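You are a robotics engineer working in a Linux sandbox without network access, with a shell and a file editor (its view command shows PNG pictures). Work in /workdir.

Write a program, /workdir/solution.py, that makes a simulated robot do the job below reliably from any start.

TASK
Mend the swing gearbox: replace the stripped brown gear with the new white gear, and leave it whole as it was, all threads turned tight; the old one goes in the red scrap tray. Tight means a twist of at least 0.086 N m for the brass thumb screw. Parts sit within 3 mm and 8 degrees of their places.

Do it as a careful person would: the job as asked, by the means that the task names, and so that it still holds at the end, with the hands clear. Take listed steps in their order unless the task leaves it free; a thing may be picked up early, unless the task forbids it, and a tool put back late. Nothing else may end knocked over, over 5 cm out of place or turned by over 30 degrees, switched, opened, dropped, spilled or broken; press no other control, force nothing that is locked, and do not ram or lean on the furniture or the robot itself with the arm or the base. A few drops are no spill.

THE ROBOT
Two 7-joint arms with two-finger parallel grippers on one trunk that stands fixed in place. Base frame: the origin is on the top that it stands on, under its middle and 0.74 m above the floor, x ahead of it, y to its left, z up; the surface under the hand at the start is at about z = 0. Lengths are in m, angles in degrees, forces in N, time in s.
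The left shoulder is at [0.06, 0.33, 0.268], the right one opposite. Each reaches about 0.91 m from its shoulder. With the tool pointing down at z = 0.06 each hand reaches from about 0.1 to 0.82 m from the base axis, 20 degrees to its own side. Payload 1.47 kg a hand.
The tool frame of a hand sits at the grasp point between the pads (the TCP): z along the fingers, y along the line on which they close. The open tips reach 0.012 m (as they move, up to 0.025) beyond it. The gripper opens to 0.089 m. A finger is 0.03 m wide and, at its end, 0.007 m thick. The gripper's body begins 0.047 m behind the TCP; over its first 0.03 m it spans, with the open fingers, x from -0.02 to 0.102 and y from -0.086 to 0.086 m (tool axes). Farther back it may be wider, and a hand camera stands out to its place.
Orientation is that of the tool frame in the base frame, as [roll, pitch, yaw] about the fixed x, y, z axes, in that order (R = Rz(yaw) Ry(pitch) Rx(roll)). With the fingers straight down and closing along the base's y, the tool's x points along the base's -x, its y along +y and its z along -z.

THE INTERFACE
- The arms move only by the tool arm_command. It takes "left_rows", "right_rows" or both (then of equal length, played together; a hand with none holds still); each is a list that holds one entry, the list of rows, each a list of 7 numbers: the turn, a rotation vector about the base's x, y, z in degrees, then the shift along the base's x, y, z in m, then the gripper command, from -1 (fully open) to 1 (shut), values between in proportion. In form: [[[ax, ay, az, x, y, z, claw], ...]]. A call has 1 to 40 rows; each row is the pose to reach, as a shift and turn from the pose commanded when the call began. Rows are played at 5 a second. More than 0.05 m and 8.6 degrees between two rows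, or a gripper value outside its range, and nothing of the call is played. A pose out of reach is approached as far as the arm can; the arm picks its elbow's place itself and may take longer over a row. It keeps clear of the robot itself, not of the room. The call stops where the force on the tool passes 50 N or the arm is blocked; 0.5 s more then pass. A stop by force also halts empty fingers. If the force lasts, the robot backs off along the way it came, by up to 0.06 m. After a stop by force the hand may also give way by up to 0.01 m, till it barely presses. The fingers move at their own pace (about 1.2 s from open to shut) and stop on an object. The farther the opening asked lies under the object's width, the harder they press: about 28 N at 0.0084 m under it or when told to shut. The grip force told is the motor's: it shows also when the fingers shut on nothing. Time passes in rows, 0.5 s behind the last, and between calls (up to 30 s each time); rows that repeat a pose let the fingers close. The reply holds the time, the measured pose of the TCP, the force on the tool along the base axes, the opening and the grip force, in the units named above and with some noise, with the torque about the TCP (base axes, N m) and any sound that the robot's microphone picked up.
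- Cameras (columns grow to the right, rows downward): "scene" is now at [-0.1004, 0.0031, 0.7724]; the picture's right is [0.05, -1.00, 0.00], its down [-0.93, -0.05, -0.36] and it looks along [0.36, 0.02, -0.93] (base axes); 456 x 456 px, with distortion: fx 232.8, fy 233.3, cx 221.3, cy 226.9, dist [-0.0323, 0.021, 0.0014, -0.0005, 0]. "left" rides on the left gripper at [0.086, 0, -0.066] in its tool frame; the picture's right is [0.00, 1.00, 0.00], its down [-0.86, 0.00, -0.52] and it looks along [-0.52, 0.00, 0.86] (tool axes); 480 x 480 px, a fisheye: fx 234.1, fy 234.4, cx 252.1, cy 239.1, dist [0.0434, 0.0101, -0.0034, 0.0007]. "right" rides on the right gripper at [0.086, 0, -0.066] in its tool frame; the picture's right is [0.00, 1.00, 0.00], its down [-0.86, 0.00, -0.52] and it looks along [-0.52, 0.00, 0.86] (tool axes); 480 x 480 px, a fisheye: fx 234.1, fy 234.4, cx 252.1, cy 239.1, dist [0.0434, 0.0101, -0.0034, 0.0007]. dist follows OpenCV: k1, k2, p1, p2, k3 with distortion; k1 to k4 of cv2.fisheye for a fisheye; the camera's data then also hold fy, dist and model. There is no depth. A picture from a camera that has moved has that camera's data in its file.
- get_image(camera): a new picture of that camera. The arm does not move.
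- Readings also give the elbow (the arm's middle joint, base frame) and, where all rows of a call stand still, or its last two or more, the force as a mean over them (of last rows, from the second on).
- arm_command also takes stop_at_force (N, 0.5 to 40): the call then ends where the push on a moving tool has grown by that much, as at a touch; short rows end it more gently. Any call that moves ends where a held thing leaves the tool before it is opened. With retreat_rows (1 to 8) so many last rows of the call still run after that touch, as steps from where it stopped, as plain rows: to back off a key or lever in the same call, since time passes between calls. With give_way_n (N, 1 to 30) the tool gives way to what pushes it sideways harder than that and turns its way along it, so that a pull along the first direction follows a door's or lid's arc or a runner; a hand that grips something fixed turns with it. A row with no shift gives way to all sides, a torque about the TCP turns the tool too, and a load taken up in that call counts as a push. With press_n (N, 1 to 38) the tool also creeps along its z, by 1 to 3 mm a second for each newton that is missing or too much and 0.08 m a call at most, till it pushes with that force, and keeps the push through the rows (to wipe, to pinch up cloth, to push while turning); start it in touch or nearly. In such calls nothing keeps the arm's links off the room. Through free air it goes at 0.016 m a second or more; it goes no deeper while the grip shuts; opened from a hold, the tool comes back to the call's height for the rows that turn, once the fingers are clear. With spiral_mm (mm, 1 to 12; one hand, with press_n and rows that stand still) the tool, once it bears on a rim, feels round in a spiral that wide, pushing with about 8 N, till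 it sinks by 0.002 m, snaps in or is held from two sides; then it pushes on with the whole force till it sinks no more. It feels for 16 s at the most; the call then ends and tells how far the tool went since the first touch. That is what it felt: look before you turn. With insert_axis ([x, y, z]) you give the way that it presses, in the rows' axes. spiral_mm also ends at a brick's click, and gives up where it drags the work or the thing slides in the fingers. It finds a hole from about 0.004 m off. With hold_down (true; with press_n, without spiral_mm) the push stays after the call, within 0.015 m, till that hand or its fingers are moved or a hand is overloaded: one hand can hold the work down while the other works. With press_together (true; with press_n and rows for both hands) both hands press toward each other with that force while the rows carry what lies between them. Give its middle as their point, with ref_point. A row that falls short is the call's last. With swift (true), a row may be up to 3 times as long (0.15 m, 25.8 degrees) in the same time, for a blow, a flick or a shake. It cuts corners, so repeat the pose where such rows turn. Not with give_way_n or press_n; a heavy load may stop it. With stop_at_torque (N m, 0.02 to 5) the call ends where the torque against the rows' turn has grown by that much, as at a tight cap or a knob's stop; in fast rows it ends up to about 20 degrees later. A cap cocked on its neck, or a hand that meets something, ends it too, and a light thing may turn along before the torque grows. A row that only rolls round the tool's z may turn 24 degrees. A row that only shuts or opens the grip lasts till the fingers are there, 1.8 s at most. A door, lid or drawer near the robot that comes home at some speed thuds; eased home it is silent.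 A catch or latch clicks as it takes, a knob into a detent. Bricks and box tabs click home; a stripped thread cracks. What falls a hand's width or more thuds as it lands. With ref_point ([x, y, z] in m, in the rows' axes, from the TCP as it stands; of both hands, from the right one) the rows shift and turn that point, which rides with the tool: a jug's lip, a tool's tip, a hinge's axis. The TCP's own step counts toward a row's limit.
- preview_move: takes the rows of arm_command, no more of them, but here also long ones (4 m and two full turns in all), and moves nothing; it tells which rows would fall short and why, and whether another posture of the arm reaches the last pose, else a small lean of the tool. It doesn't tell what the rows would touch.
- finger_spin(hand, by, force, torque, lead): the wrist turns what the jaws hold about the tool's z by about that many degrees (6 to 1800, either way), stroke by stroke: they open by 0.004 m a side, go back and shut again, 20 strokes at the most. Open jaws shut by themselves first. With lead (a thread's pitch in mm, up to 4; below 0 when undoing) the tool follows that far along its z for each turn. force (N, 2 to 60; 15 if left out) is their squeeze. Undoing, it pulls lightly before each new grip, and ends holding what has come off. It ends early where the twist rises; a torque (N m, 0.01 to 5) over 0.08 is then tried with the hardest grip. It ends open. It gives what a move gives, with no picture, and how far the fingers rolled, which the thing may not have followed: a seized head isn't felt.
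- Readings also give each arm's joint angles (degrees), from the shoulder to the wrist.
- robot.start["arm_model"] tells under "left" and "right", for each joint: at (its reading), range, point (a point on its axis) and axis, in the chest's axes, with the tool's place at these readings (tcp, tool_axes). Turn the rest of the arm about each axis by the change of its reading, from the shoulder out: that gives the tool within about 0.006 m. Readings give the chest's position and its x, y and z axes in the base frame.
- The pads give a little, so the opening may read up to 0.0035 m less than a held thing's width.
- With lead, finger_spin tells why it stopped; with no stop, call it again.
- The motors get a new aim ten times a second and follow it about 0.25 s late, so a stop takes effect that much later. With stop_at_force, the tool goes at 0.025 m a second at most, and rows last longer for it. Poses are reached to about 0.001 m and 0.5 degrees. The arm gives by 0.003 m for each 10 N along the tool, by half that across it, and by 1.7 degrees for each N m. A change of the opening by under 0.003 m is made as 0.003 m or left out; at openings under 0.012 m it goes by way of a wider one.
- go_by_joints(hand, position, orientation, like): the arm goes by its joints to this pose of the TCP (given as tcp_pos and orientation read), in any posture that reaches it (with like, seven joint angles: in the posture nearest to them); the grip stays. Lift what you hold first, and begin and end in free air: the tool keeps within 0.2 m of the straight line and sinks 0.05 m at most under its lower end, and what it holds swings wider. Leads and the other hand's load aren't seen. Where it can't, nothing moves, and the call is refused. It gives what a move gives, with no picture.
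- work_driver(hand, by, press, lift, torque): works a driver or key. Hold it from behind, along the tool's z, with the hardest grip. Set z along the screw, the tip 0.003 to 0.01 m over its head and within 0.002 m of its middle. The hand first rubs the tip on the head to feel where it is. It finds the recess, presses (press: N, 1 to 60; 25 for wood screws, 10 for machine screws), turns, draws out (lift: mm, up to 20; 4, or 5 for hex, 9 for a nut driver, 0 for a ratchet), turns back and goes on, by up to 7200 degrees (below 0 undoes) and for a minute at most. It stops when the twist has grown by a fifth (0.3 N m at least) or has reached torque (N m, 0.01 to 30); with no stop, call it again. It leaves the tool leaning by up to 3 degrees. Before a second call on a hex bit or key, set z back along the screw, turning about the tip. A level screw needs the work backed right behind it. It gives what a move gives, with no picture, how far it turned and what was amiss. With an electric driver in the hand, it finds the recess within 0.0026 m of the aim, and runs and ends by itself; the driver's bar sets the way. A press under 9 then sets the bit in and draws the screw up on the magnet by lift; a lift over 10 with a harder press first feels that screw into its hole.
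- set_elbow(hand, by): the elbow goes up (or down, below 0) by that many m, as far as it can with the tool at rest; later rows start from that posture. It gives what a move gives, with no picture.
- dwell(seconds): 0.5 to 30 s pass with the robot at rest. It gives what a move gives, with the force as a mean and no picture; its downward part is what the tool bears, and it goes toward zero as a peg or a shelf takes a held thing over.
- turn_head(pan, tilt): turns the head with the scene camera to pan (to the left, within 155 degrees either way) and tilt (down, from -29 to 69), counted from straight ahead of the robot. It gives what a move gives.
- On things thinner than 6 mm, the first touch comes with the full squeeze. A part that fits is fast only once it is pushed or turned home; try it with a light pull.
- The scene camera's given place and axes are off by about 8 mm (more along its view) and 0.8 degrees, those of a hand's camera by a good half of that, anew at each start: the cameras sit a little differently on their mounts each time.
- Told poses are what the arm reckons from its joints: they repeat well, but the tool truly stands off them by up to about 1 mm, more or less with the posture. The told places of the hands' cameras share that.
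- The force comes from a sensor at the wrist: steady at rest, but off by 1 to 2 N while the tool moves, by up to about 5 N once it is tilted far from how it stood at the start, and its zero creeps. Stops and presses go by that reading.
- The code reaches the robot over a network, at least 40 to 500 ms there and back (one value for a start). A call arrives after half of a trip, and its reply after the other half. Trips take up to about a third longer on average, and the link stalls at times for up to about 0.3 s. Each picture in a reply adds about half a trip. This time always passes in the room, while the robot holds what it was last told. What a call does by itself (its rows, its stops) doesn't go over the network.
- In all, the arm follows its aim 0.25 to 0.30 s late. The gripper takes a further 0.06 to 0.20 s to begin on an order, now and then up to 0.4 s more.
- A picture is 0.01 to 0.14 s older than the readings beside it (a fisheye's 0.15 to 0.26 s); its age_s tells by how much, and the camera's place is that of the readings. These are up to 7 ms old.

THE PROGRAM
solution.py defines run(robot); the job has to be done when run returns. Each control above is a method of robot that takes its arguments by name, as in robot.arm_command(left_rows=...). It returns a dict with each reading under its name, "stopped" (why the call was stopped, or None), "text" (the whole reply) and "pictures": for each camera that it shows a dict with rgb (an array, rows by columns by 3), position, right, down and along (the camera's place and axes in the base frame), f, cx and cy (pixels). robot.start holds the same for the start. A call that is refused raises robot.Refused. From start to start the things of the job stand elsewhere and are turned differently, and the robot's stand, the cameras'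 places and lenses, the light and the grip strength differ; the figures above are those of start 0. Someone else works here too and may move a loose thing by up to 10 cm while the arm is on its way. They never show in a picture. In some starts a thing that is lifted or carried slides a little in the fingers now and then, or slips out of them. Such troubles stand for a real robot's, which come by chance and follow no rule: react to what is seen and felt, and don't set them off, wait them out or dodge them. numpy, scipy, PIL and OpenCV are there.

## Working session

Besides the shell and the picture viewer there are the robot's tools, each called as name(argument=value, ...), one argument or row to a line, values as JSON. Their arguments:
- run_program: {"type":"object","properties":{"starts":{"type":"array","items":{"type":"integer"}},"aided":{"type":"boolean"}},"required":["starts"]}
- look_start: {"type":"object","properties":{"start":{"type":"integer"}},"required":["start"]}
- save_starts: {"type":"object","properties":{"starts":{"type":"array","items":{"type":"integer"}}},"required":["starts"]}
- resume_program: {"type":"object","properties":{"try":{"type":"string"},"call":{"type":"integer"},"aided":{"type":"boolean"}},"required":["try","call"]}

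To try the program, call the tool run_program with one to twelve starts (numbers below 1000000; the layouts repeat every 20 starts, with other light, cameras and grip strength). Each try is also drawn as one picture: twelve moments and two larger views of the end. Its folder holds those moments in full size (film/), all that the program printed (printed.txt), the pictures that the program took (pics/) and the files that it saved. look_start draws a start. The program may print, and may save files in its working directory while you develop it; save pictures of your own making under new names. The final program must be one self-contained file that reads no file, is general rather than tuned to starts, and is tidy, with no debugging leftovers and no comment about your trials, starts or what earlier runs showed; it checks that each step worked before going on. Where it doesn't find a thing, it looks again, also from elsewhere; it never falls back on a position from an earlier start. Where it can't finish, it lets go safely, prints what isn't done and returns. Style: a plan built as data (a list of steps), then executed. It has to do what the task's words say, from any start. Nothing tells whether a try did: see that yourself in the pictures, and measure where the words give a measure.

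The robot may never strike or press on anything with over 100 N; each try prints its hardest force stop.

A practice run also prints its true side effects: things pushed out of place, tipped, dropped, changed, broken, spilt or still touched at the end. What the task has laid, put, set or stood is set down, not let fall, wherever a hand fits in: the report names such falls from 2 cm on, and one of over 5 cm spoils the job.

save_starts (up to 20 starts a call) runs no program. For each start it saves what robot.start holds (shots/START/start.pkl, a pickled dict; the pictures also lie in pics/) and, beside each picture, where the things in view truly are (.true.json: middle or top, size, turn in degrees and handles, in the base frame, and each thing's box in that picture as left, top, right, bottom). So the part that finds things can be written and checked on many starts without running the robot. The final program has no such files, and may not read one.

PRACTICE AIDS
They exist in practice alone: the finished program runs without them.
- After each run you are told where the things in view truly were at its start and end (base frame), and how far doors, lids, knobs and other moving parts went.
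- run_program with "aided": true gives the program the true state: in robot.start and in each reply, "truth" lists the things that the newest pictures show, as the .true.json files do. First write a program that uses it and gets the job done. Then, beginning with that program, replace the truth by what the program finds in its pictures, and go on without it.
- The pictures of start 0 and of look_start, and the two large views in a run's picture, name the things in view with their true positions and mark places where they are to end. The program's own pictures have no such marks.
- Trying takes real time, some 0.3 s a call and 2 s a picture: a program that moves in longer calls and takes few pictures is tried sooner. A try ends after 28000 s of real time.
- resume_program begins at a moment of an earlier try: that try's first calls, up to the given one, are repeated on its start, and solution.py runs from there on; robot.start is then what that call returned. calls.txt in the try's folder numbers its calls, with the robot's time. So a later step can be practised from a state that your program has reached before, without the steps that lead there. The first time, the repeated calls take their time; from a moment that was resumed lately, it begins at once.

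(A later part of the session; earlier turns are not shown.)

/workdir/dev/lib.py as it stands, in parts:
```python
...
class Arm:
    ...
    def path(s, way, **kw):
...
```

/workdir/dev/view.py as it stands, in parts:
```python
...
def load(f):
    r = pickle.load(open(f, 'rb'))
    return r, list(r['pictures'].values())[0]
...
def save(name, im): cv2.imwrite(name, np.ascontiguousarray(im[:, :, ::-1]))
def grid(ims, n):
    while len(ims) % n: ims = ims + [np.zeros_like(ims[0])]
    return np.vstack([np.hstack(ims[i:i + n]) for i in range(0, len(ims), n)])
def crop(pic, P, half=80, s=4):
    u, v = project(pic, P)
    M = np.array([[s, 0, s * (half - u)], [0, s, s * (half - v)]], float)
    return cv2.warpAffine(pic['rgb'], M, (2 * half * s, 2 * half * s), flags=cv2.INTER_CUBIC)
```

```bash
cd /workdir; ls runs/011_start2 | head -100; ls runs/011_start2/pics | wc -l; grep -h INHAND runs/011_start*/printed.txt | awk '{print $2,$5,$6,$7,$8,$9,$11}' | sort | head -150
```

```text
001_survey.pkl
002_cal0.pkl
003_cal1.pkl
004_cal2.pkl
005_cal3.pkl
006_cal4.pkl
007_cal5.pkl
008_knob_pre.pkl
009_knob_grip.pkl
010_knob_up.pkl
011_knob_carried.pkl
012_knob_set.pkl
013_screw_pre.pkl
014_screw_up.pkl
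015_screw_carried.pkl
016_block.pkl
017_screw_over_block.pkl
018_screw_set.pkl
019_screw_pre.pkl
020_screw_up.pkl
021_screw_carried.pkl
022_block.pkl
023_screw_over_block.pkl
024_screw_set.pkl
025_cover_top.pkl
026_cover_pre.pkl
027_cover_grip.pkl
028_cover_up.pkl
029_cover_carried.pkl
030_cover_set.pkl
031_open_top.pkl
032_brown_pre.pkl
033_brown_grip.pkl
034_brown_up.pkl
035_brown_carried.pkl
036_brown_set.pkl
037_empty.pkl
038_empty2.pkl
039_white_far.pkl
040_white_near.pkl
041_white_pre.pkl
042_white_grip.pkl
043_white_carried.pkl
044_white_over.pkl
045_white_in.pkl
046_white_set.pkl
047_cover_far.pkl
048_cover_near.pkl
049_cover_grip2.pkl
050_cover_carried2.pkl
051_cover_in.pkl
052_cover_on.pkl
053_screw_far.pkl
054_screw_near.pkl
055_screw_grip2.pkl
056_screw_carried2.pkl
057_screw_over.pkl
058_screw_in.pkl
059_tw.pkl
060_screw_tight.pkl
061_screw_far.pkl
062_screw_near.pkl
063_screw_grip2.pkl
064_screw_carried2.pkl
065_screw_over.pkl
066_screw_in.pkl
067_tw.pkl
068_tw.pkl
069_tw.pkl
070_screw_tight.pkl
071_knob_far.pkl
072_knob_near.pkl
073_knob_grip2.pkl
074_knob_carried2.pkl
075_knob_touch.pkl
076_knob_in.pkl
077_done.pkl
078_done2.pkl
calls.txt
film
film.png
pics
printed.txt
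solution.py
162
brown_carried ([-0.1, 0.5, -29.1], -90.0, 1) 0.0127
brown_carried ([-0.2, 0.5, -28.8], -90.0, 1) 0.0127
brown_carried ([-0.3, 0.4, -28.6], -90.0, 0) 0.0127
brown_carried ([-0.5, -0.2, -28.8], -90.0, 0) 0.0128
brown_carried ([0.5, -1.3, -28.5], -90.0, 0) 0.0127
brown_carried ([0.8, 0.2, -27.7], -90.0, 0) 0.0127
brown_grip ([-0.1, -0.4, -28.7], -90.0, 0) 0.0127
brown_grip ([-0.1, 0.1, -29.1], -90.0, 0) 0.0127
brown_grip ([-0.3, 0.0, -28.4], -90.0, 0) 0.0127
brown_grip ([-0.4, 0.0, -28.6], -90.0, 0) 0.0127
brown_grip ([0.0, -0.2, -28.8], -90.0, 0) 0.0128
brown_grip ([0.0, 0.2, -28.7], -90.0, 1) 0.0127
brown_up ([0.1, 0.4, -29.1], -90.0, 0) 0.0128
brown_up ([0.1, 0.9, -29.7], -90.0, 0) 0.0127
brown_up ([0.2, -0.4, -28.2], -90.0, 1) 0.0127
brown_up ([0.3, 0.2, -28.2], -90.0, 0) 0.0127
brown_up ([0.5, -0.2, -28.4], -90.0, 0) 0.0127
brown_up ([0.8, 0.1, -27.6], -90.0, 1) 0.0127
cover_carried ([-0.1, -13.0, -21.5], -90.0, 0) 0.0231
cover_carried ([-0.3, -13.5, -21.2], -90.0, 0) 0.0231
cover_carried ([0.0, -12.8, -20.3], -90.0, 0) 0.0231
cover_carried ([0.1, -12.6, -21.9], -90.0, 0) 0.0232
cover_carried ([0.1, -12.8, -21.1], -90.0, 0) 0.0232
cover_carried ([0.8, -14.5, -21.2], -90.0, 0) 0.0231
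cover_carried2 ([-0.2, -12.7, -20.7], -91.0, 0) 0.0231
cover_carried2 ([0.1, -14.0, -21.2], -90.0, 0) 0.0232
cover_carried2 ([0.2, -13.3, -20.4], -95.0, 0) 0.0237
cover_grip ([-0.1, -13.2, -20.7], -90.0, 0) 0.0232
cover_grip ([0.0, -12.9, -20.5], -90.0, 0) 0.0232
cover_grip ([0.0, -13.1, -20.3], -90.0, 0) 0.0231
cover_grip ([0.1, -13.3, -21.5], -90.0, 0) 0.0231
cover_grip ([0.6, -13.2, -20.8], -90.0, 0) 0.0231
cover_grip ([0.6, -13.7, -20.5], -90.0, 0) 0.0231
cover_grip2 ([-0.3, -13.2, -20.2], -91.0, 0) 0.0231
cover_grip2 ([-1.1, -12.9, -20.4], -95.0, 0) 0.0237
cover_grip2 ([-82.2, 8.1, -20.2], -93.0, 0) 0.0
cover_grip2 ([0.7, -14.5, -20.6], -91.0, 0) 0.0232
cover_in ([-0.2, -12.2, -20.1], -92.0, 0) 0.0231
cover_in ([-0.3, -12.1, -20.0], -95.0, 0) 0.0237
cover_in ([0.5, -13.6, -20.4], -91.0, 0) 0.0232
cover_up ([-0.2, -12.7, -20.3], -90.0, 0) 0.0231
cover_up ([-0.3, -12.9, -21.6], -90.0, 0) 0.0232
cover_up ([-0.6, -12.8, -22.0], -90.0, 0) 0.0231
cover_up ([0.2, -12.7, -20.9], -90.0, 0) 0.0232
cover_up ([0.2, -13.2, -21.1], -91.0, 1) 0.0231
cover_up ([0.3, -14.5, -21.2], -90.0, 0) 0.0231
knob_carried ([-0.3, 0.1, -16.3], -90.0, 0) 0.0196
knob_carried ([-0.3, 0.1, -17.1], -90.0, 0) 0.0195
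knob_carried ([0.0, 0.8, -16.8], -90.0, 0) 0.0195
knob_carried ([0.1, -0.3, -16.9], -90.0, 0) 0.0195
knob_carried ([0.5, 0.2, -17.2], -90.0, 0) 0.0196
knob_carried ([0.5, 0.4, -16.3], -90.0, 0) 0.0195
knob_carried ([0.9, 0.2, -13.7], -90.0, 0) 0.0196
knob_carried2 ([0.2, -0.9, -16.0], -90.0, 0) 0.0196
knob_carried2 ([0.5, -0.4, -17.0], -91.0, 0) 0.0195
knob_carried2 ([0.9, 0.3, -17.1], -90.0, 0) 0.0196
knob_grip ([-0.6, 0.1, -17.0], -90.0, 0) 0.0195
knob_grip ([0.0, -0.3, -17.0], -90.0, 0) 0.0195
knob_grip ([0.0, 0.1, -17.0], -90.0, 0) 0.0196
knob_grip ([0.1, -0.2, -16.5], -90.0, 0) 0.0196
knob_grip ([0.1, 0.0, -17.0], -90.0, 0) 0.0196
knob_grip ([0.2, -0.2, -16.8], -90.0, 0) 0.0195
knob_grip ([0.2, 0.0, -17.0], -90.0, 0) 0.0195
knob_grip ([0.7, 0.1, -16.7], -90.0, 0) 0.0196
knob_grip2 ([-0.3, 0.0, -16.0], -90.0, 0) 0.0196
knob_grip2 ([0.3, -0.8, -16.8], -90.0, 0) 0.0195
knob_grip2 ([0.6, 0.3, -16.6], -90.0, 0) 0.0196
knob_in ([0.1, 0.1, -16.3], -91.0, 0) 0.0196
knob_in ([0.2, -1.0, -17.0], -91.0, 0) 0.0195
knob_in ([0.6, 0.6, -16.6], -90.0, 0) 0.0196
knob_touch ([-0.1, -0.5, -16.2], -90.0, 0) 0.0195
knob_touch ([0.0, -0.2, -15.7], -90.0, 0) 0.0196
knob_touch ([0.9, 0.8, -16.3], -90.0, 0) 0.0196
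knob_up ([-0.2, 0.5, -16.8], -90.0, 0) 0.0196
knob_up ([-0.4, 0.2, -16.7], -90.0, 0) 0.0195
knob_up ([0.3, 0.3, -16.9], -90.0, 0) 0.0195
knob_up ([0.4, -0.4, -16.8], -90.0, 0) 0.0196
knob_up ([0.5, 0.0, -16.0], -90.0, 0) 0.0195
knob_up ([0.5, 0.7, -17.1], -90.0, 0) 0.0195
knob_up ([0.7, -0.2, -16.9], -90.0, 0) 0.0196
knob_up ([1.2, 0.0, -16.0], -90.0, 0) 0.0196
screw_carried ([-0.2, -0.7, -28.2], 107.0, 0) 0.018
screw_carried ([-0.4, 0.4, -27.2], 108.0, 0) 0.0179
screw_carried ([-0.5, -0.1, -26.6], 108.0, 0) 0.0181
screw_carried ([0.0, 0.4, -27.8], 109.0, 0) 0.0181
screw_carried ([0.2, -0.2, -27.0], 107.0, 0) 0.018
screw_carried ([0.2, -0.4, -27.5], 147.0, 1) 0.0175
screw_carried ([0.2, -1.2, -28.9], 145.0, 0) 0.0175
screw_carried ([0.2, 0.0, -27.5], 108.0, 0) 0.0179
screw_carried ([0.3, -0.6, -27.2], 107.0, 0) 0.018
screw_carried ([0.3, 0.5, -27.4], 109.0, 1) 0.0179
screw_carried ([0.9, -1.5, -26.6], 113.0, 0) 0.0179
screw_carried ([1.1, -0.4, -27.7], 111.0, 0) 0.018
screw_carried2 ([0.0, -0.6, -27.6], 144.0, 0) 0.0175
screw_carried2 ([0.1, -0.1, -27.2], 105.0, 1) 0.018
screw_carried2 ([0.2, 0.2, -27.4], 147.0, 0) 0.0175
screw_carried2 ([0.3, -1.3, -35.0], 107.0, 2) 0.0179
screw_carried2 ([0.6, 0.5, -27.0], 110.0, 0) 0.018
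screw_carried2 ([1.3, 0.0, -27.8], 101.0, 1) 0.0175
screw_grip2 ([0.1, -0.3, -27.6], 144.0, 0) 0.0175
screw_grip2 ([0.1, 0.1, -27.6], 147.0, 0) 0.0175
screw_grip2 ([0.1, 0.9, -27.7], 105.0, 1) 0.018
screw_grip2 ([0.2, 0.4, -27.1], 110.0, 0) 0.018
screw_grip2 ([0.4, -0.4, -27.7], 102.0, 1) 0.0175
screw_grip2 ([0.6, -1.3, -27.5], 109.0, 1) 0.0179
screw_in ([0.0, 0.1, -27.2], 145.0, 0) 0.0175
screw_in ([0.0, 0.9, -26.5], 110.0, 0) 0.018
screw_in ([0.1, 0.3, -28.1], 104.0, 0) 0.0177
screw_in ([0.2, -0.3, -28.5], 147.0, 0) 0.0175
screw_in ([0.6, 0.7, -28.8], 101.0, 1) 0.0175
screw_in ([0.7, -2.5, -33.9], 106.0, 8) 0.0179
screw_over ([0.1, -0.9, -34.3], 107.0, 2) 0.0179
screw_over ([0.1, 0.1, -28.1], 147.0, 0) 0.0175
screw_over ([0.1, 0.8, -27.0], 105.0, 1) 0.018
screw_over ([0.3, 0.8, -27.1], 110.0, 0) 0.018
screw_over ([0.5, 0.1, -27.8], 145.0, 0) 0.0175
screw_over ([0.5, 0.2, -28.3], 101.0, 0) 0.0175
screw_over_block ([-0.1, -0.5, -27.8], 108.0, 0) 0.018
screw_over_block ([-0.4, 0.1, -26.8], 108.0, 0) 0.0181
screw_over_block ([-0.5, -0.1, -27.9], 108.0, 0) 0.0179
screw_over_block ([-1.0, -0.3, -27.1], 109.0, 0) 0.0181
screw_over_block ([0.0, -0.1, -26.7], 109.0, 0) 0.0179
screw_over_block ([0.0, -0.3, -27.3], 107.0, 0) 0.018
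screw_over_block ([0.0, -0.8, -28.9], 145.0, 0) 0.0175
screw_over_block ([0.0, -1.0, -26.7], 104.0, 0) 0.0175
screw_over_block ([0.1, 0.2, -27.1], 148.0, 0) 0.0175
screw_over_block ([0.1, 0.3, -27.9], 108.0, 0) 0.0179
screw_over_block ([0.3, 0.0, -26.8], 107.0, 0) 0.018
screw_over_block ([0.9, -0.6, -27.3], 111.0, 0) 0.018
screw_up ([-0.2, -0.2, -27.4], -119.0, 0) 0.0175
screw_up ([-0.2, 0.2, -27.9], -140.0, 0) 0.0179
screw_up ([-0.3, 0.3, -27.9], -153.0, 0) 0.0179
screw_up ([-1.0, -0.9, -65.2], -81.0, 0) 0.0
screw_up ([0.0, -0.2, -27.7], -152.0, 0) 0.0181
screw_up ([0.0, 0.2, -27.9], -154.0, 0) 0.018
screw_up ([0.2, 0.3, -29.1], -122.0, 0) 0.0175
screw_up ([0.2, 0.5, -27.7], -153.0, 0) 0.0179
screw_up ([0.3, -0.3, -27.3], -153.0, 0) 0.018
screw_up ([0.4, -0.4, -27.2], -151.0, 0) 0.0181
screw_up ([0.7, 1.1, -27.8], -154.0, 0) 0.018
screw_up ([1.3, 0.7, -27.1], -137.0, 0) 0.0179
screw_up ([1.3, 1.0, -27.7], -150.0, 0) 0.018
white_carried ([-0.4, -0.4, -28.0], -9.0, 0) 0.0137
white_carried ([0.0, -0.5, -28.8], -100.0, 0) 0.0136
white_carried ([0.7, -0.6, -28.7], -150.0, 0) 0.014
white_carried ([0.8, -0.2, -29.3], 167.0, 0) 0.0137
white_carried ([167.4, 100.0, -149.4], -170.0, 0) 0.0
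white_grip ([-0.1, -0.1, -28.4], -150.0, 0) 0.014
white_grip ([-0.1, 0.2, -29.1], -100.0, 0) 0.0136
white_grip ([-0.4, -0.3, -28.7], -69.0, 0) 0.0137
```

```bash
cd /workdir; cat > dev/t1.py <<'E'
import sys; sys.path.insert(0,'dev')
from view import *
import glob
ims=[]
for s in (2,3,5,6,8,10):
    r,p=load(glob.glob(f'runs/011_start{s}/001_survey.pkl')[0]); ims.append(p['rgb'])
save('v/a.png',grid(ims,3))
ims=[]
for i in range(6):
    r,p=load(glob.glob(f'runs/011_start18/*_cal{i}.pkl')[0]); ims.append(p['rgb'])
save('v/b.png',grid(ims,3))
E
python dev/t1.py
```

```text
(no output)
```

View /workdir/v/a.png

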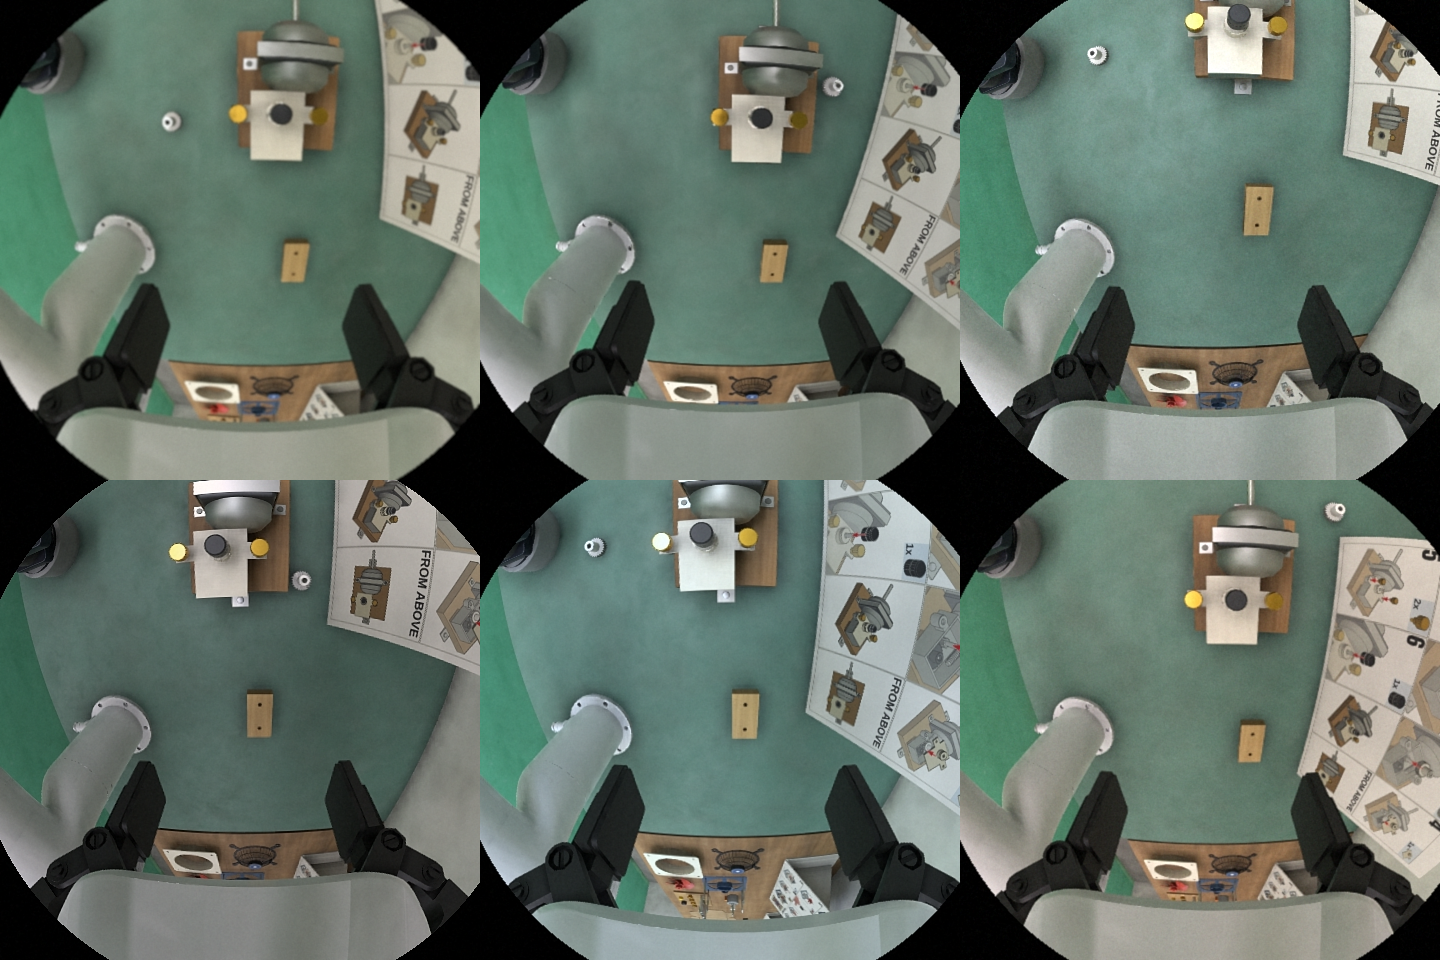

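View /workdir/v/b.png

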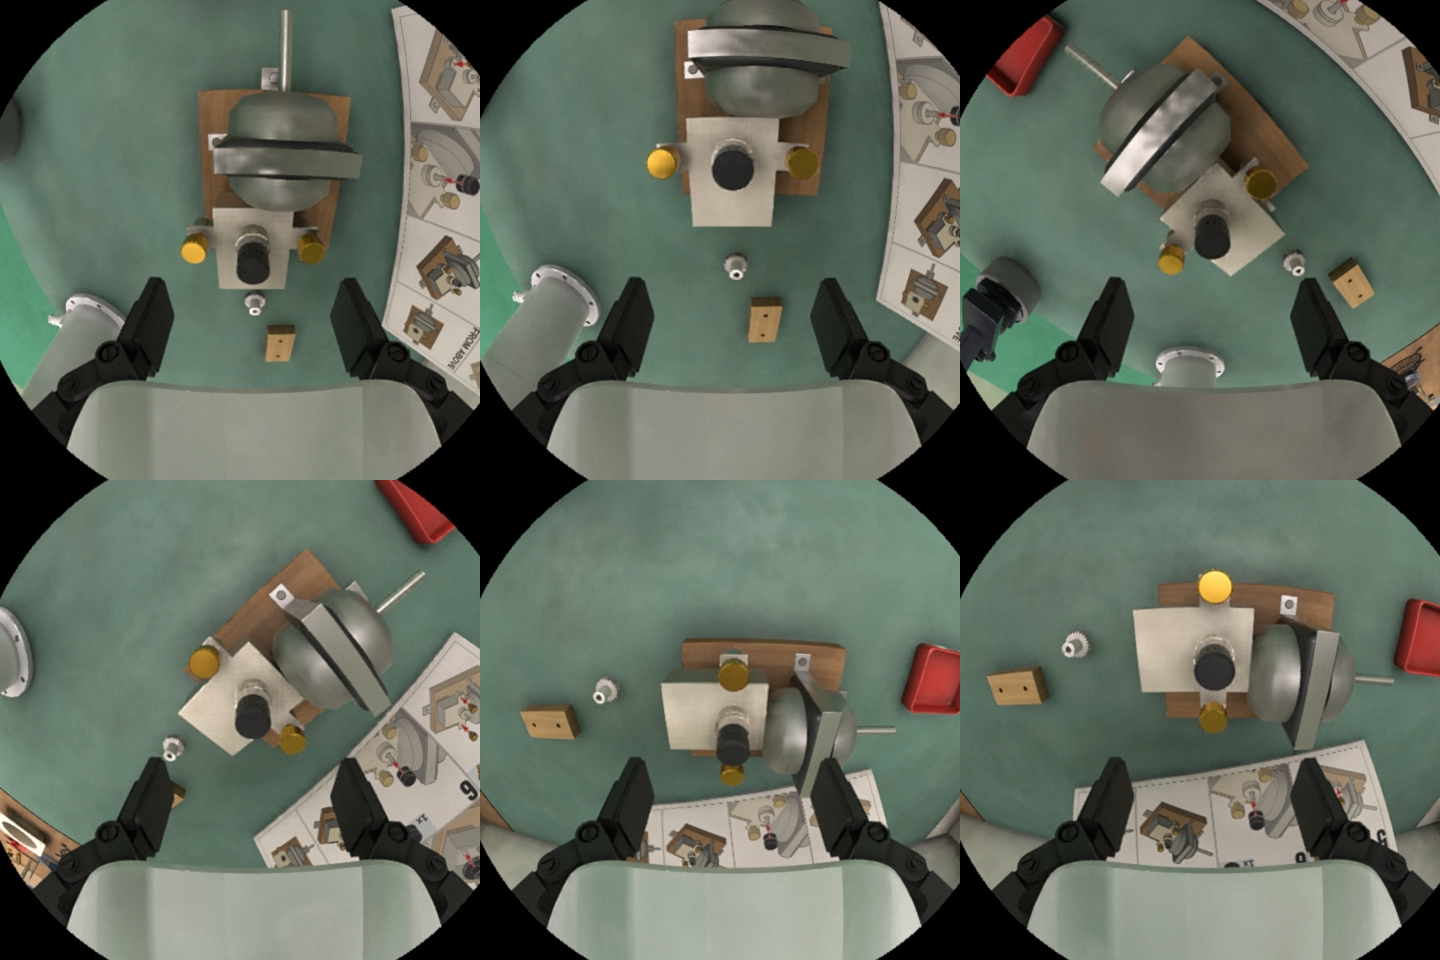

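```bash
cd /workdir; for s in 2 3 5 6 8 10 18 19; do echo "=== $s"; grep -E "^(pull|push|press|knob top|relax|knob grip|knob down)" runs/011_start$s/printed.txt | sed -E "s/cmd \[[^]]*\]//; s/\[(-?1[78][0-9.]*), [^]]*\]//; s/ T \[[^]]*\]//; s/'(right_|left_)[^']*'//g" | cut -c1-150; done | head -150
python - <<'E'
import sys; sys.path.insert(0,'dev')
from view import *
r,p=load('runs/011_start2/002_cal0.pkl')
print({k:v for k,v in p.items() if k!='rgb'}); print(r['right_tcp_pos'], r['right_orientation']); print(r.keys())
E
```

```text
=== 2
knob grip t 29.7  pos [ 0.3228 -0.1198  0.1218]  F [-0.9 -0.1  0.4] w 0.0195 gf 28.8 []
pull t 31.6  pos [ 0.3228 -0.1199  0.1218]  F [ 2.6  1.8 -8.1] w 0.0195 gf 28.2 []
pull t 32.9  pos [ 0.3228 -0.1199  0.1218]  F [  5.8   4.5 -15.2] w 0.0195 gf 28.0 []
pull t 34.5  pos [ 0.3232 -0.1195  0.1307]  F [ 0.3 -0.2  0.1] w 0.0195 gf 27.7 ['heard: pop']
knob down t 43.2  pos [ 0.2831 -0.2698  0.0267]  F [0.2 0.5 0.3] w 0.0195 gf 27.9 ['stopped in row 11 (right hand): the force on the tool changed by a
knob grip t 808.0  pos [ 0.2827 -0.2692  0.0268]  F [0.1 0.  0.8] w 0.0195 gf 28.1 []
knob down t 820.5  pos [ 0.3231 -0.1195  0.1292]  F [0.  0.1 0.7] w 0.0195 gf 28.2 ['stopped in row 11 (right hand): the force on the tool changed by 
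push t 822.1  pos [ 0.3229 -0.1193  0.1283]  F [-0.3  0.1  0.5] w 0.0195 gf 28.0 []
push t 823.4  pos [ 0.3228 -0.1194  0.128 ]  F [-0.1  2.3  1.7] w 0.0195 gf 27.8 []
push t 824.8  pos [ 0.3229 -0.1193  0.1268]  F [0.4 0.3 1. ] w 0.0195 gf 28.0 []
push t 826.1  pos [ 0.323  -0.1193  0.1255]  F [0.5 0.1 0.9] w 0.0195 gf 27.9 []
push t 827.4  pos [ 0.3232 -0.1193  0.1247]  F [0.5 0.  0.5] w 0.0195 gf 28.3 []
push t 828.7  pos [ 0.3232 -0.1189  0.1232]  F [0.2 0.1 0.8] w 0.0195 gf 28.4 []
push t 830.0  pos [ 0.3231 -0.1187  0.1231]  F [-0.8 -0.6  3.4] w 0.0195 gf 27.8 []
push t 831.4  pos [ 0.3231 -0.1187  0.123 ]  F [-1.7 -1.4  6. ] w 0.0195 gf 28.2 []
push t 832.7  pos [ 0.3231 -0.1187  0.123 ]  F [-2.6  0.2  7.4] w 0.0195 gf 28.1 []
push t 834.0  pos [ 0.3231 -0.1187  0.123 ]  F [-3.9 -0.6  9.8] w 0.0195 gf 28.2 []
push t 835.3  pos [ 0.3231 -0.1187  0.1229]  F [-2.3 -1.4 11.5] w 0.0195 gf 28.1 []
push t 836.7  pos [ 0.323  -0.1186  0.1229]  F [-1.1 -2.6 12.9] w 0.0195 gf 27.9 []
push t 838.0  pos [ 0.3229 -0.1186  0.1229]  F [-2.1 -1.4 14.2] w 0.0195 gf 27.9 []
push t 839.3  pos [ 0.3229 -0.1186  0.1229]  F [-3.  -1.9 16.6] w 0.0195 gf 27.7 []
relax t 840.6  pos [ 0.323  -0.1187  0.1231]  F [ 0.4 -0.5  1.7] w 0.0195 gf 28.5 []
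pulltest t 842.0  pos [ 0.323  -0.1189  0.124 ]  F [ 0.2 -0.4  0.8] w 0.0195 gf 28.1 []
knob top t 850.4  pos [ 0.3229 -0.12    0.1407]  F [0.6 0.1 1.2] w 0.0 gf 22.7 ['stopped in row 7 (right hand): the force on the tool changed by as mu
press t 853.7  pos [ 0.3244 -0.1193  0.139 ]  F [-10.6 -11.4  35.3] w 0.0 gf 21.8 ['heard: snap']
knob top t 855.8  pos [ 0.3228 -0.1195  0.1393]  F [ 0.7 -0.5  1.6] w 0.0 gf 22.5 ['stopped in row 2 (right hand): the force on the tool changed by as
=== 3
knob grip t 36.0  pos [ 0.323  -0.1197  0.122 ]  F [ 0.2 -0.1  0.1] w 0.0195 gf 27.8 []
pull t 37.8  pos [ 0.323  -0.1197  0.122 ]  F [ 2.9  2.1 -7.5] w 0.0195 gf 27.9 []
pull t 39.3  pos [ 0.3233 -0.12    0.1284]  F [-0.3  0.7  0.2] w 0.0195 gf 27.9 ['heard: pop']
knob down t 48.6  pos [ 0.2836 -0.2698  0.0271]  F [-0.6 -0.3  0.1] w 0.0195 gf 27.2 ['stopped in row 10 (right hand): the force on the tool changed b
=== 5
knob grip t 39.2  pos [ 0.3223 -0.0201  0.1217]  F [-2.4 -0.3  0.7] w 0.0196 gf 28.5 []
pull t 41.5  pos [ 0.3224 -0.0201  0.1217]  F [-1.4  1.8 -6.6] w 0.0196 gf 27.9 []
pull t 43.0  pos [ 0.3223 -0.0201  0.1218]  F [  1.2   4.5 -13.5] w 0.0196 gf 28.0 []
pull t 44.8  pos [ 0.3229 -0.0198  0.131 ]  F [ 0.   0.  -0.3] w 0.0196 gf 28.2 ['heard: pop']
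knob down t 55.5  pos [ 0.2828 -0.17    0.0254]  F [0.4 0.3 0.7] w 0.0196 gf 28.0 ['stopped in row 12 (right hand): the force on the tool changed by a
knob grip t 800.3  pos [ 0.2844 -0.1703  0.0266]  F [ 0.  -0.7  1. ] w 0.0196 gf 27.9 []
knob down t 810.1  pos [ 0.3231 -0.0198  0.1303]  F [-0.3 -0.9  1.1] w 0.0196 gf 28.2 ['stopped in row 10 (right hand): the force on the tool changed 
push t 812.1  pos [ 0.3224 -0.0198  0.1298]  F [ 0.5 -1.4  1.9] w 0.0196 gf 28.2 []
push t 813.6  pos [ 0.3225 -0.0198  0.1297]  F [-2.8 -3.   7.1] w 0.0196 gf 27.8 []
push t 815.1  pos [ 0.3225 -0.0199  0.1297]  F [-1.2 -2.7  6.3] w 0.0196 gf 27.9 []
push t 816.6  pos [ 0.3222 -0.0203  0.1264]  F [ 0.1 -0.6  1. ] w 0.0196 gf 27.5 []
push t 818.1  pos [ 0.3223 -0.0205  0.1254]  F [ 0.  -0.6  1. ] w 0.0196 gf 27.8 []
push t 819.6  pos [ 0.3229 -0.0206  0.1241]  F [-0.6 -1.   1. ] w 0.0196 gf 27.7 []
push t 821.2  pos [ 0.3227 -0.0207  0.123 ]  F [ 0.  -0.8  0.8] w 0.0196 gf 28.2 []
push t 822.7  pos [ 0.3227 -0.0206  0.1229]  F [-3.2 -2.4  4.2] w 0.0196 gf 28.2 []
push t 824.2  pos [ 0.3227 -0.0206  0.1229]  F [-2.  -2.8  5.9] w 0.0196 gf 27.5 []
push t 825.7  pos [ 0.3227 -0.0207  0.1229]  F [-2.9 -1.6  7.6] w 0.0196 gf 28.1 []
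push t 827.2  pos [ 0.3226 -0.0207  0.1229]  F [-1.6 -1.8  8.9] w 0.0196 gf 28.2 []
push t 828.7  pos [ 0.3226 -0.0207  0.1228]  F [-2.5 -2.7 11.3] w 0.0196 gf 27.4 []
push t 830.2  pos [ 0.3226 -0.0207  0.1228]  F [-2.4 -2.8 11.2] w 0.0196 gf 27.6 []
push t 831.8  pos [ 0.3225 -0.0207  0.1228]  F [-1.3 -2.9 12.8] w 0.0196 gf 28.0 []
relax t 833.3  pos [ 0.3226 -0.0206  0.123 ]  F [ 0.3 -0.8  1.6] w 0.0196 gf 27.9 []
pulltest t 834.8  pos [ 0.3225 -0.0204  0.1244]  F [-2.  -1.   0.7] w 0.0196 gf 27.8 []
knob top t 844.7  pos [ 0.3235 -0.02    0.1409]  F [ 0.  -0.7  1.7] w 0.0 gf 22.1 ['stopped in row 7 (right hand): the force on the tool changed by as
press t 848.2  pos [ 0.3252 -0.0192  0.1391]  F [ -9.1 -13.8  36.2] w 0.0 gf 22.1 ['heard: snap']
knob top t 850.9  pos [ 0.3243 -0.0199  0.1398]  F [-0.7 -1.3  2.4] w 0.0 gf 22.9 ['stopped in row 3 (right hand): the force on the tool changed by as
=== 6
knob grip t 39.1  pos [ 0.2728 -0.07    0.122 ]  F [-1.3  0.4 -0.1] w 0.0195 gf 28.0 []
pull t 41.1  pos [ 0.2728 -0.0701  0.122 ]  F [ 0.9  1.8 -6. ] w 0.0195 gf 28.2 []
pull t 42.9  pos [ 0.2733 -0.0701  0.1275]  F [-0.6 -0.4  0.2] w 0.0195 gf 27.8 ['heard: pop']
knob down t 52.9  pos [ 0.1524 -0.0993  0.0268]  F [ 0.2  0.6 -0.1] w 0.0195 gf 27.3 ['stopped in row 11 (right hand): the force on the tool changed b
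=== 8
knob grip t 35.4  pos [ 0.2729 -0.0698  0.1215]  F [0.6 0.9 0.5] w 0.0196 gf 27.8 []
pull t 37.3  pos [ 0.273  -0.0698  0.1215]  F [ 3.3  6.  -3.4] w 0.0196 gf 27.6 []
pull t 38.7  pos [ 0.2732 -0.0702  0.128 ]  F [0.9 1.8 0. ] w 0.0196 gf 28.2 ['heard: pop']
=== 10
knob grip t 30.6  pos [ 0.3236 -0.1201  0.122 ]  F [ 1.2  0.  -0.1] w 0.0195 gf 27.6 []
pull t 32.0  pos [ 0.3235 -0.1201  0.122 ]  F [ 6.4  2.5 -8.1] w 0.0195 gf 27.6 []
pull t 33.2  pos [ 0.3235 -0.1201  0.122 ]  F [  9.7   4.9 -15.5] w 0.0195 gf 28.0 []
pull t 34.7  pos [ 0.3226 -0.1201  0.1311]  F [0.2 0.1 0. ] w 0.0195 gf 27.2 ['heard: pop']
knob down t 43.0  pos [ 0.2839 -0.2701  0.0265]  F [-0.2  0.3  0.2] w 0.0195 gf 27.6 ['stopped in row 11 (right hand): the force on the tool changed b
=== 18
knob grip t 29.6  pos [ 0.323  -0.1201  0.122 ]  F [ 0.5  0.4 -0.2] w 0.0196 gf 27.5 []
pull t 31.0  pos [ 0.323  -0.1201  0.122 ]  F [ 3.3  2.7 -7.4] w 0.0196 gf 28.2 []
pull t 32.2  pos [ 0.323  -0.1202  0.122 ]  F [  6.6   5.2 -14.7] w 0.0196 gf 28.0 []
pull t 33.6  pos [ 0.323  -0.1198  0.1313]  F [ 0.   0.3 -0.5] w 0.0196 gf 28.3 ['heard: pop']
knob down t 41.5  pos [ 0.2033 -0.1502  0.0273]  F [0.2 0.2 0.2] w 0.0196 gf 28.2 ['stopped in row 11 (right hand): the force on the tool changed by a
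=== 19
knob grip t 29.6  pos [ 0.3229 -0.17    0.122 ]  F [-0.7  0.   0.3] w 0.0196 gf 28.1 []
pull t 30.9  pos [ 0.3228 -0.17    0.122 ]  F [ 1.7  0.9 -5.8] w 0.0196 gf 27.9 []
pull t 32.1  pos [ 0.3229 -0.1699  0.1221]  F [  5.9   4.2 -15.7] w 0.0196 gf 27.8 []
pull t 33.5  pos [ 0.3226 -0.1703  0.1307]  F [ 0.3 -0.1  0. ] w 0.0196 gf 27.7 ['heard: pop']
knob down t 41.1  pos [ 0.283  -0.3202  0.0271]  F [ 0.  -0.1  0.4] w 0.0196 gf 27.7 ['stopped in row 10 (right hand): the force on the tool changed b
knob grip t 769.0  pos [ 0.2833 -0.32    0.026 ]  F [ 0.2 -0.3  0.4] w 0.0196 gf 28.1 []
knob down t 780.4  pos [ 0.323  -0.1698  0.1247]  F [ 0.  -0.2  0.1] w 0.0196 gf 27.8 ['stopped in row 15 (right hand): the force on the tool changed 
push t 781.6  pos [ 0.323  -0.1698  0.1233]  F [ 0.2 -0.3  0.5] w 0.0196 gf 27.5 []
push t 782.8  pos [ 0.3229 -0.1698  0.1232]  F [ 0.3 -0.3  0.5] w 0.0196 gf 28.0 []
push t 784.0  pos [ 0.3227 -0.1699  0.1224]  F [0.1 2.2 1. ] w 0.0196 gf 27.7 []
push t 785.2  pos [ 0.3229 -0.1697  0.1224]  F [-0.5 -0.9  5.4] w 0.0196 gf 27.9 []
push t 786.4  pos [ 0.3229 -0.1696  0.1223]  F [-1.6 -1.7  8. ] w 0.0196 gf 28.0 []
push t 787.5  pos [ 0.3229 -0.1696  0.1223]  F [-2.   0.1  9.8] w 0.0196 gf 28.0 []
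push t 788.7  pos [ 0.3228 -0.1697  0.1223]  F [-0.5 -0.2 11.8] w 0.0196 gf 28.5 []
push t 789.9  pos [ 0.3228 -0.1694  0.1223]  F [-1.6 -2.7 14.7] w 0.0196 gf 28.3 []
push t 791.1  pos [ 0.3228 -0.1695  0.1223]  F [-2.1 -1.3 16.8] w 0.0196 gf 27.8 []
push t 792.2  pos [ 0.3228 -0.1695  0.1222]  F [-2.6 -1.8 19.2] w 0.0196 gf 27.9 []
push t 793.4  pos [ 0.3227 -0.1697  0.1222]  F [-0.7  0.3 20.6] w 0.0196 gf 28.1 []
push t 794.6  pos [ 0.3227 -0.1695  0.1222]  F [-1.5 -1.9 23.5] w 0.0196 gf 27.9 []
push t 795.8  pos [ 0.3227 -0.1696  0.1221]  F [-1.9 -0.5 25.3] w 0.0196 gf 28.1 []
push t 797.0  pos [ 0.3226 -0.1696  0.122 ]  F [-0.6 -1.  27. ] w 0.0196 gf 27.7 []
relax t 798.1  pos [ 0.3224 -0.1698  0.1224]  F [0.2 0.2 0.9] w 0.0196 gf 27.2 []
pulltest t 799.3  pos [ 0.3228 -0.1699  0.1231]  F [ 0.2 -0.4  0.3] w 0.0196 gf 27.1 []
knob top t 806.4  pos [ 0.323  -0.1701  0.141 ]  F [ 0.1 -0.9  0.7] w 0.0 gf 21.9 ['stopped in row 7 (right hand): the force on the tool changed by as
press t 809.5  pos [ 0.3241 -0.1697  0.1394]  F [-7.1 -8.8 34. ] w 0.0 gf 22.1 ['heard: snap']
knob top t 811.5  pos [ 0.3226 -0.1695  0.1394]  F [ 0.2 -0.3  1.4] w 0.0 gf 21.5 ['stopped in row 3 (right hand): the force on the tool changed by as
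{'position': array([ 0.3228, -0.0335,  0.214 ]), 'right': array([1.0e+00, 7.0e-04, 2.1e-03]), 'down': array([-5.000e-04, -8.585e-01,  5.128e-01]), 'along': array([ 0.0022, -0.5128, -0.8585]), 'f': 234.1, 'cx': 252.1, 'cy': 239.1, 'fy': 234.4, 'dist': array([ 0.0434,  0.0101, -0.0034,  0.0007]), 'model': 'fisheye', 'age_s': 0.213}
[0.323, -0.1196, 0.1473] [179.9, -0.2, 90.1]
dict_keys(['stopped', 'text', 't', 'left_tcp_pos', 'left_orientation', 'left_wrist_force', 'left_wrist_torque', 'left_grip_width', 'left_gripper_force', 'left_joint angles', 'left_elbow', 'right_tcp_pos', 'right_orientation', 'right_wrist_force', 'right_wrist_torque', 'right_grip_width', 'right_gripper_force', 'right_joint angles', 'right_elbow', "right joints allow a turn about the tool's z of", 'chest position', 'chest axes', 'head pan, tilt', 'truth', 'pictures', 'taken'])
```

```bash
cd /workdir; cat > dev/t2.py <<'E'
import sys; sys.path.insert(0,'dev')
from view import *
import glob
def T(r,n): return [t for t in r['truth'] if t['name']==n and 'centre' in t]
ims=[]
for s,tag,name in ((5,'cover_near','cream gearbox cover'),(5,'cover_up','cream gearbox cover'),(5,'empty2',None),(5,'open_top',None),(5,'cal1',None),(5,'cal5',None)):
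    r,p=load(glob.glob(f'runs/011_start{s}/*_{tag}.pkl')[0])
    c=T(r,name)[0]['centre'] if name else [0.323,-0.02,0.075]
    ims.append(crop(p,c,80,3))
save('v/a.png',grid(ims,3))
ims=[]
for s,tag,name in ((5,'white_near','white gear'),(5,'white_grip','white gear'),(5,'white_over','white gear'),(5,'screw_up','brass thumb screw'),(5,'screw_over','brass thumb screw'),(5,'screw_near','brass thumb screw'),(5,'knob_near','black swing knob'),(5,'knob_up','black swing knob'),(5,'brown_up','stripped brown gear'),(5,'block','screw block'),(2,'screw_over','brass thumb screw'),(2,'knob_carried2','black swing knob')):
    r,p=load(sorted(glob.glob(f'runs/011_start{s}/*_{tag}.pkl'))[0])
    c=min(T(r,name),key=lambda t:np.linalg.norm(np.array(t['centre'])-r['right_tcp_pos']))['centre']
    ims.append(crop(p,c,45,4))
save('v/b.png',grid(ims,4))
E
python dev/t2.py
```

```text
(no output)
```

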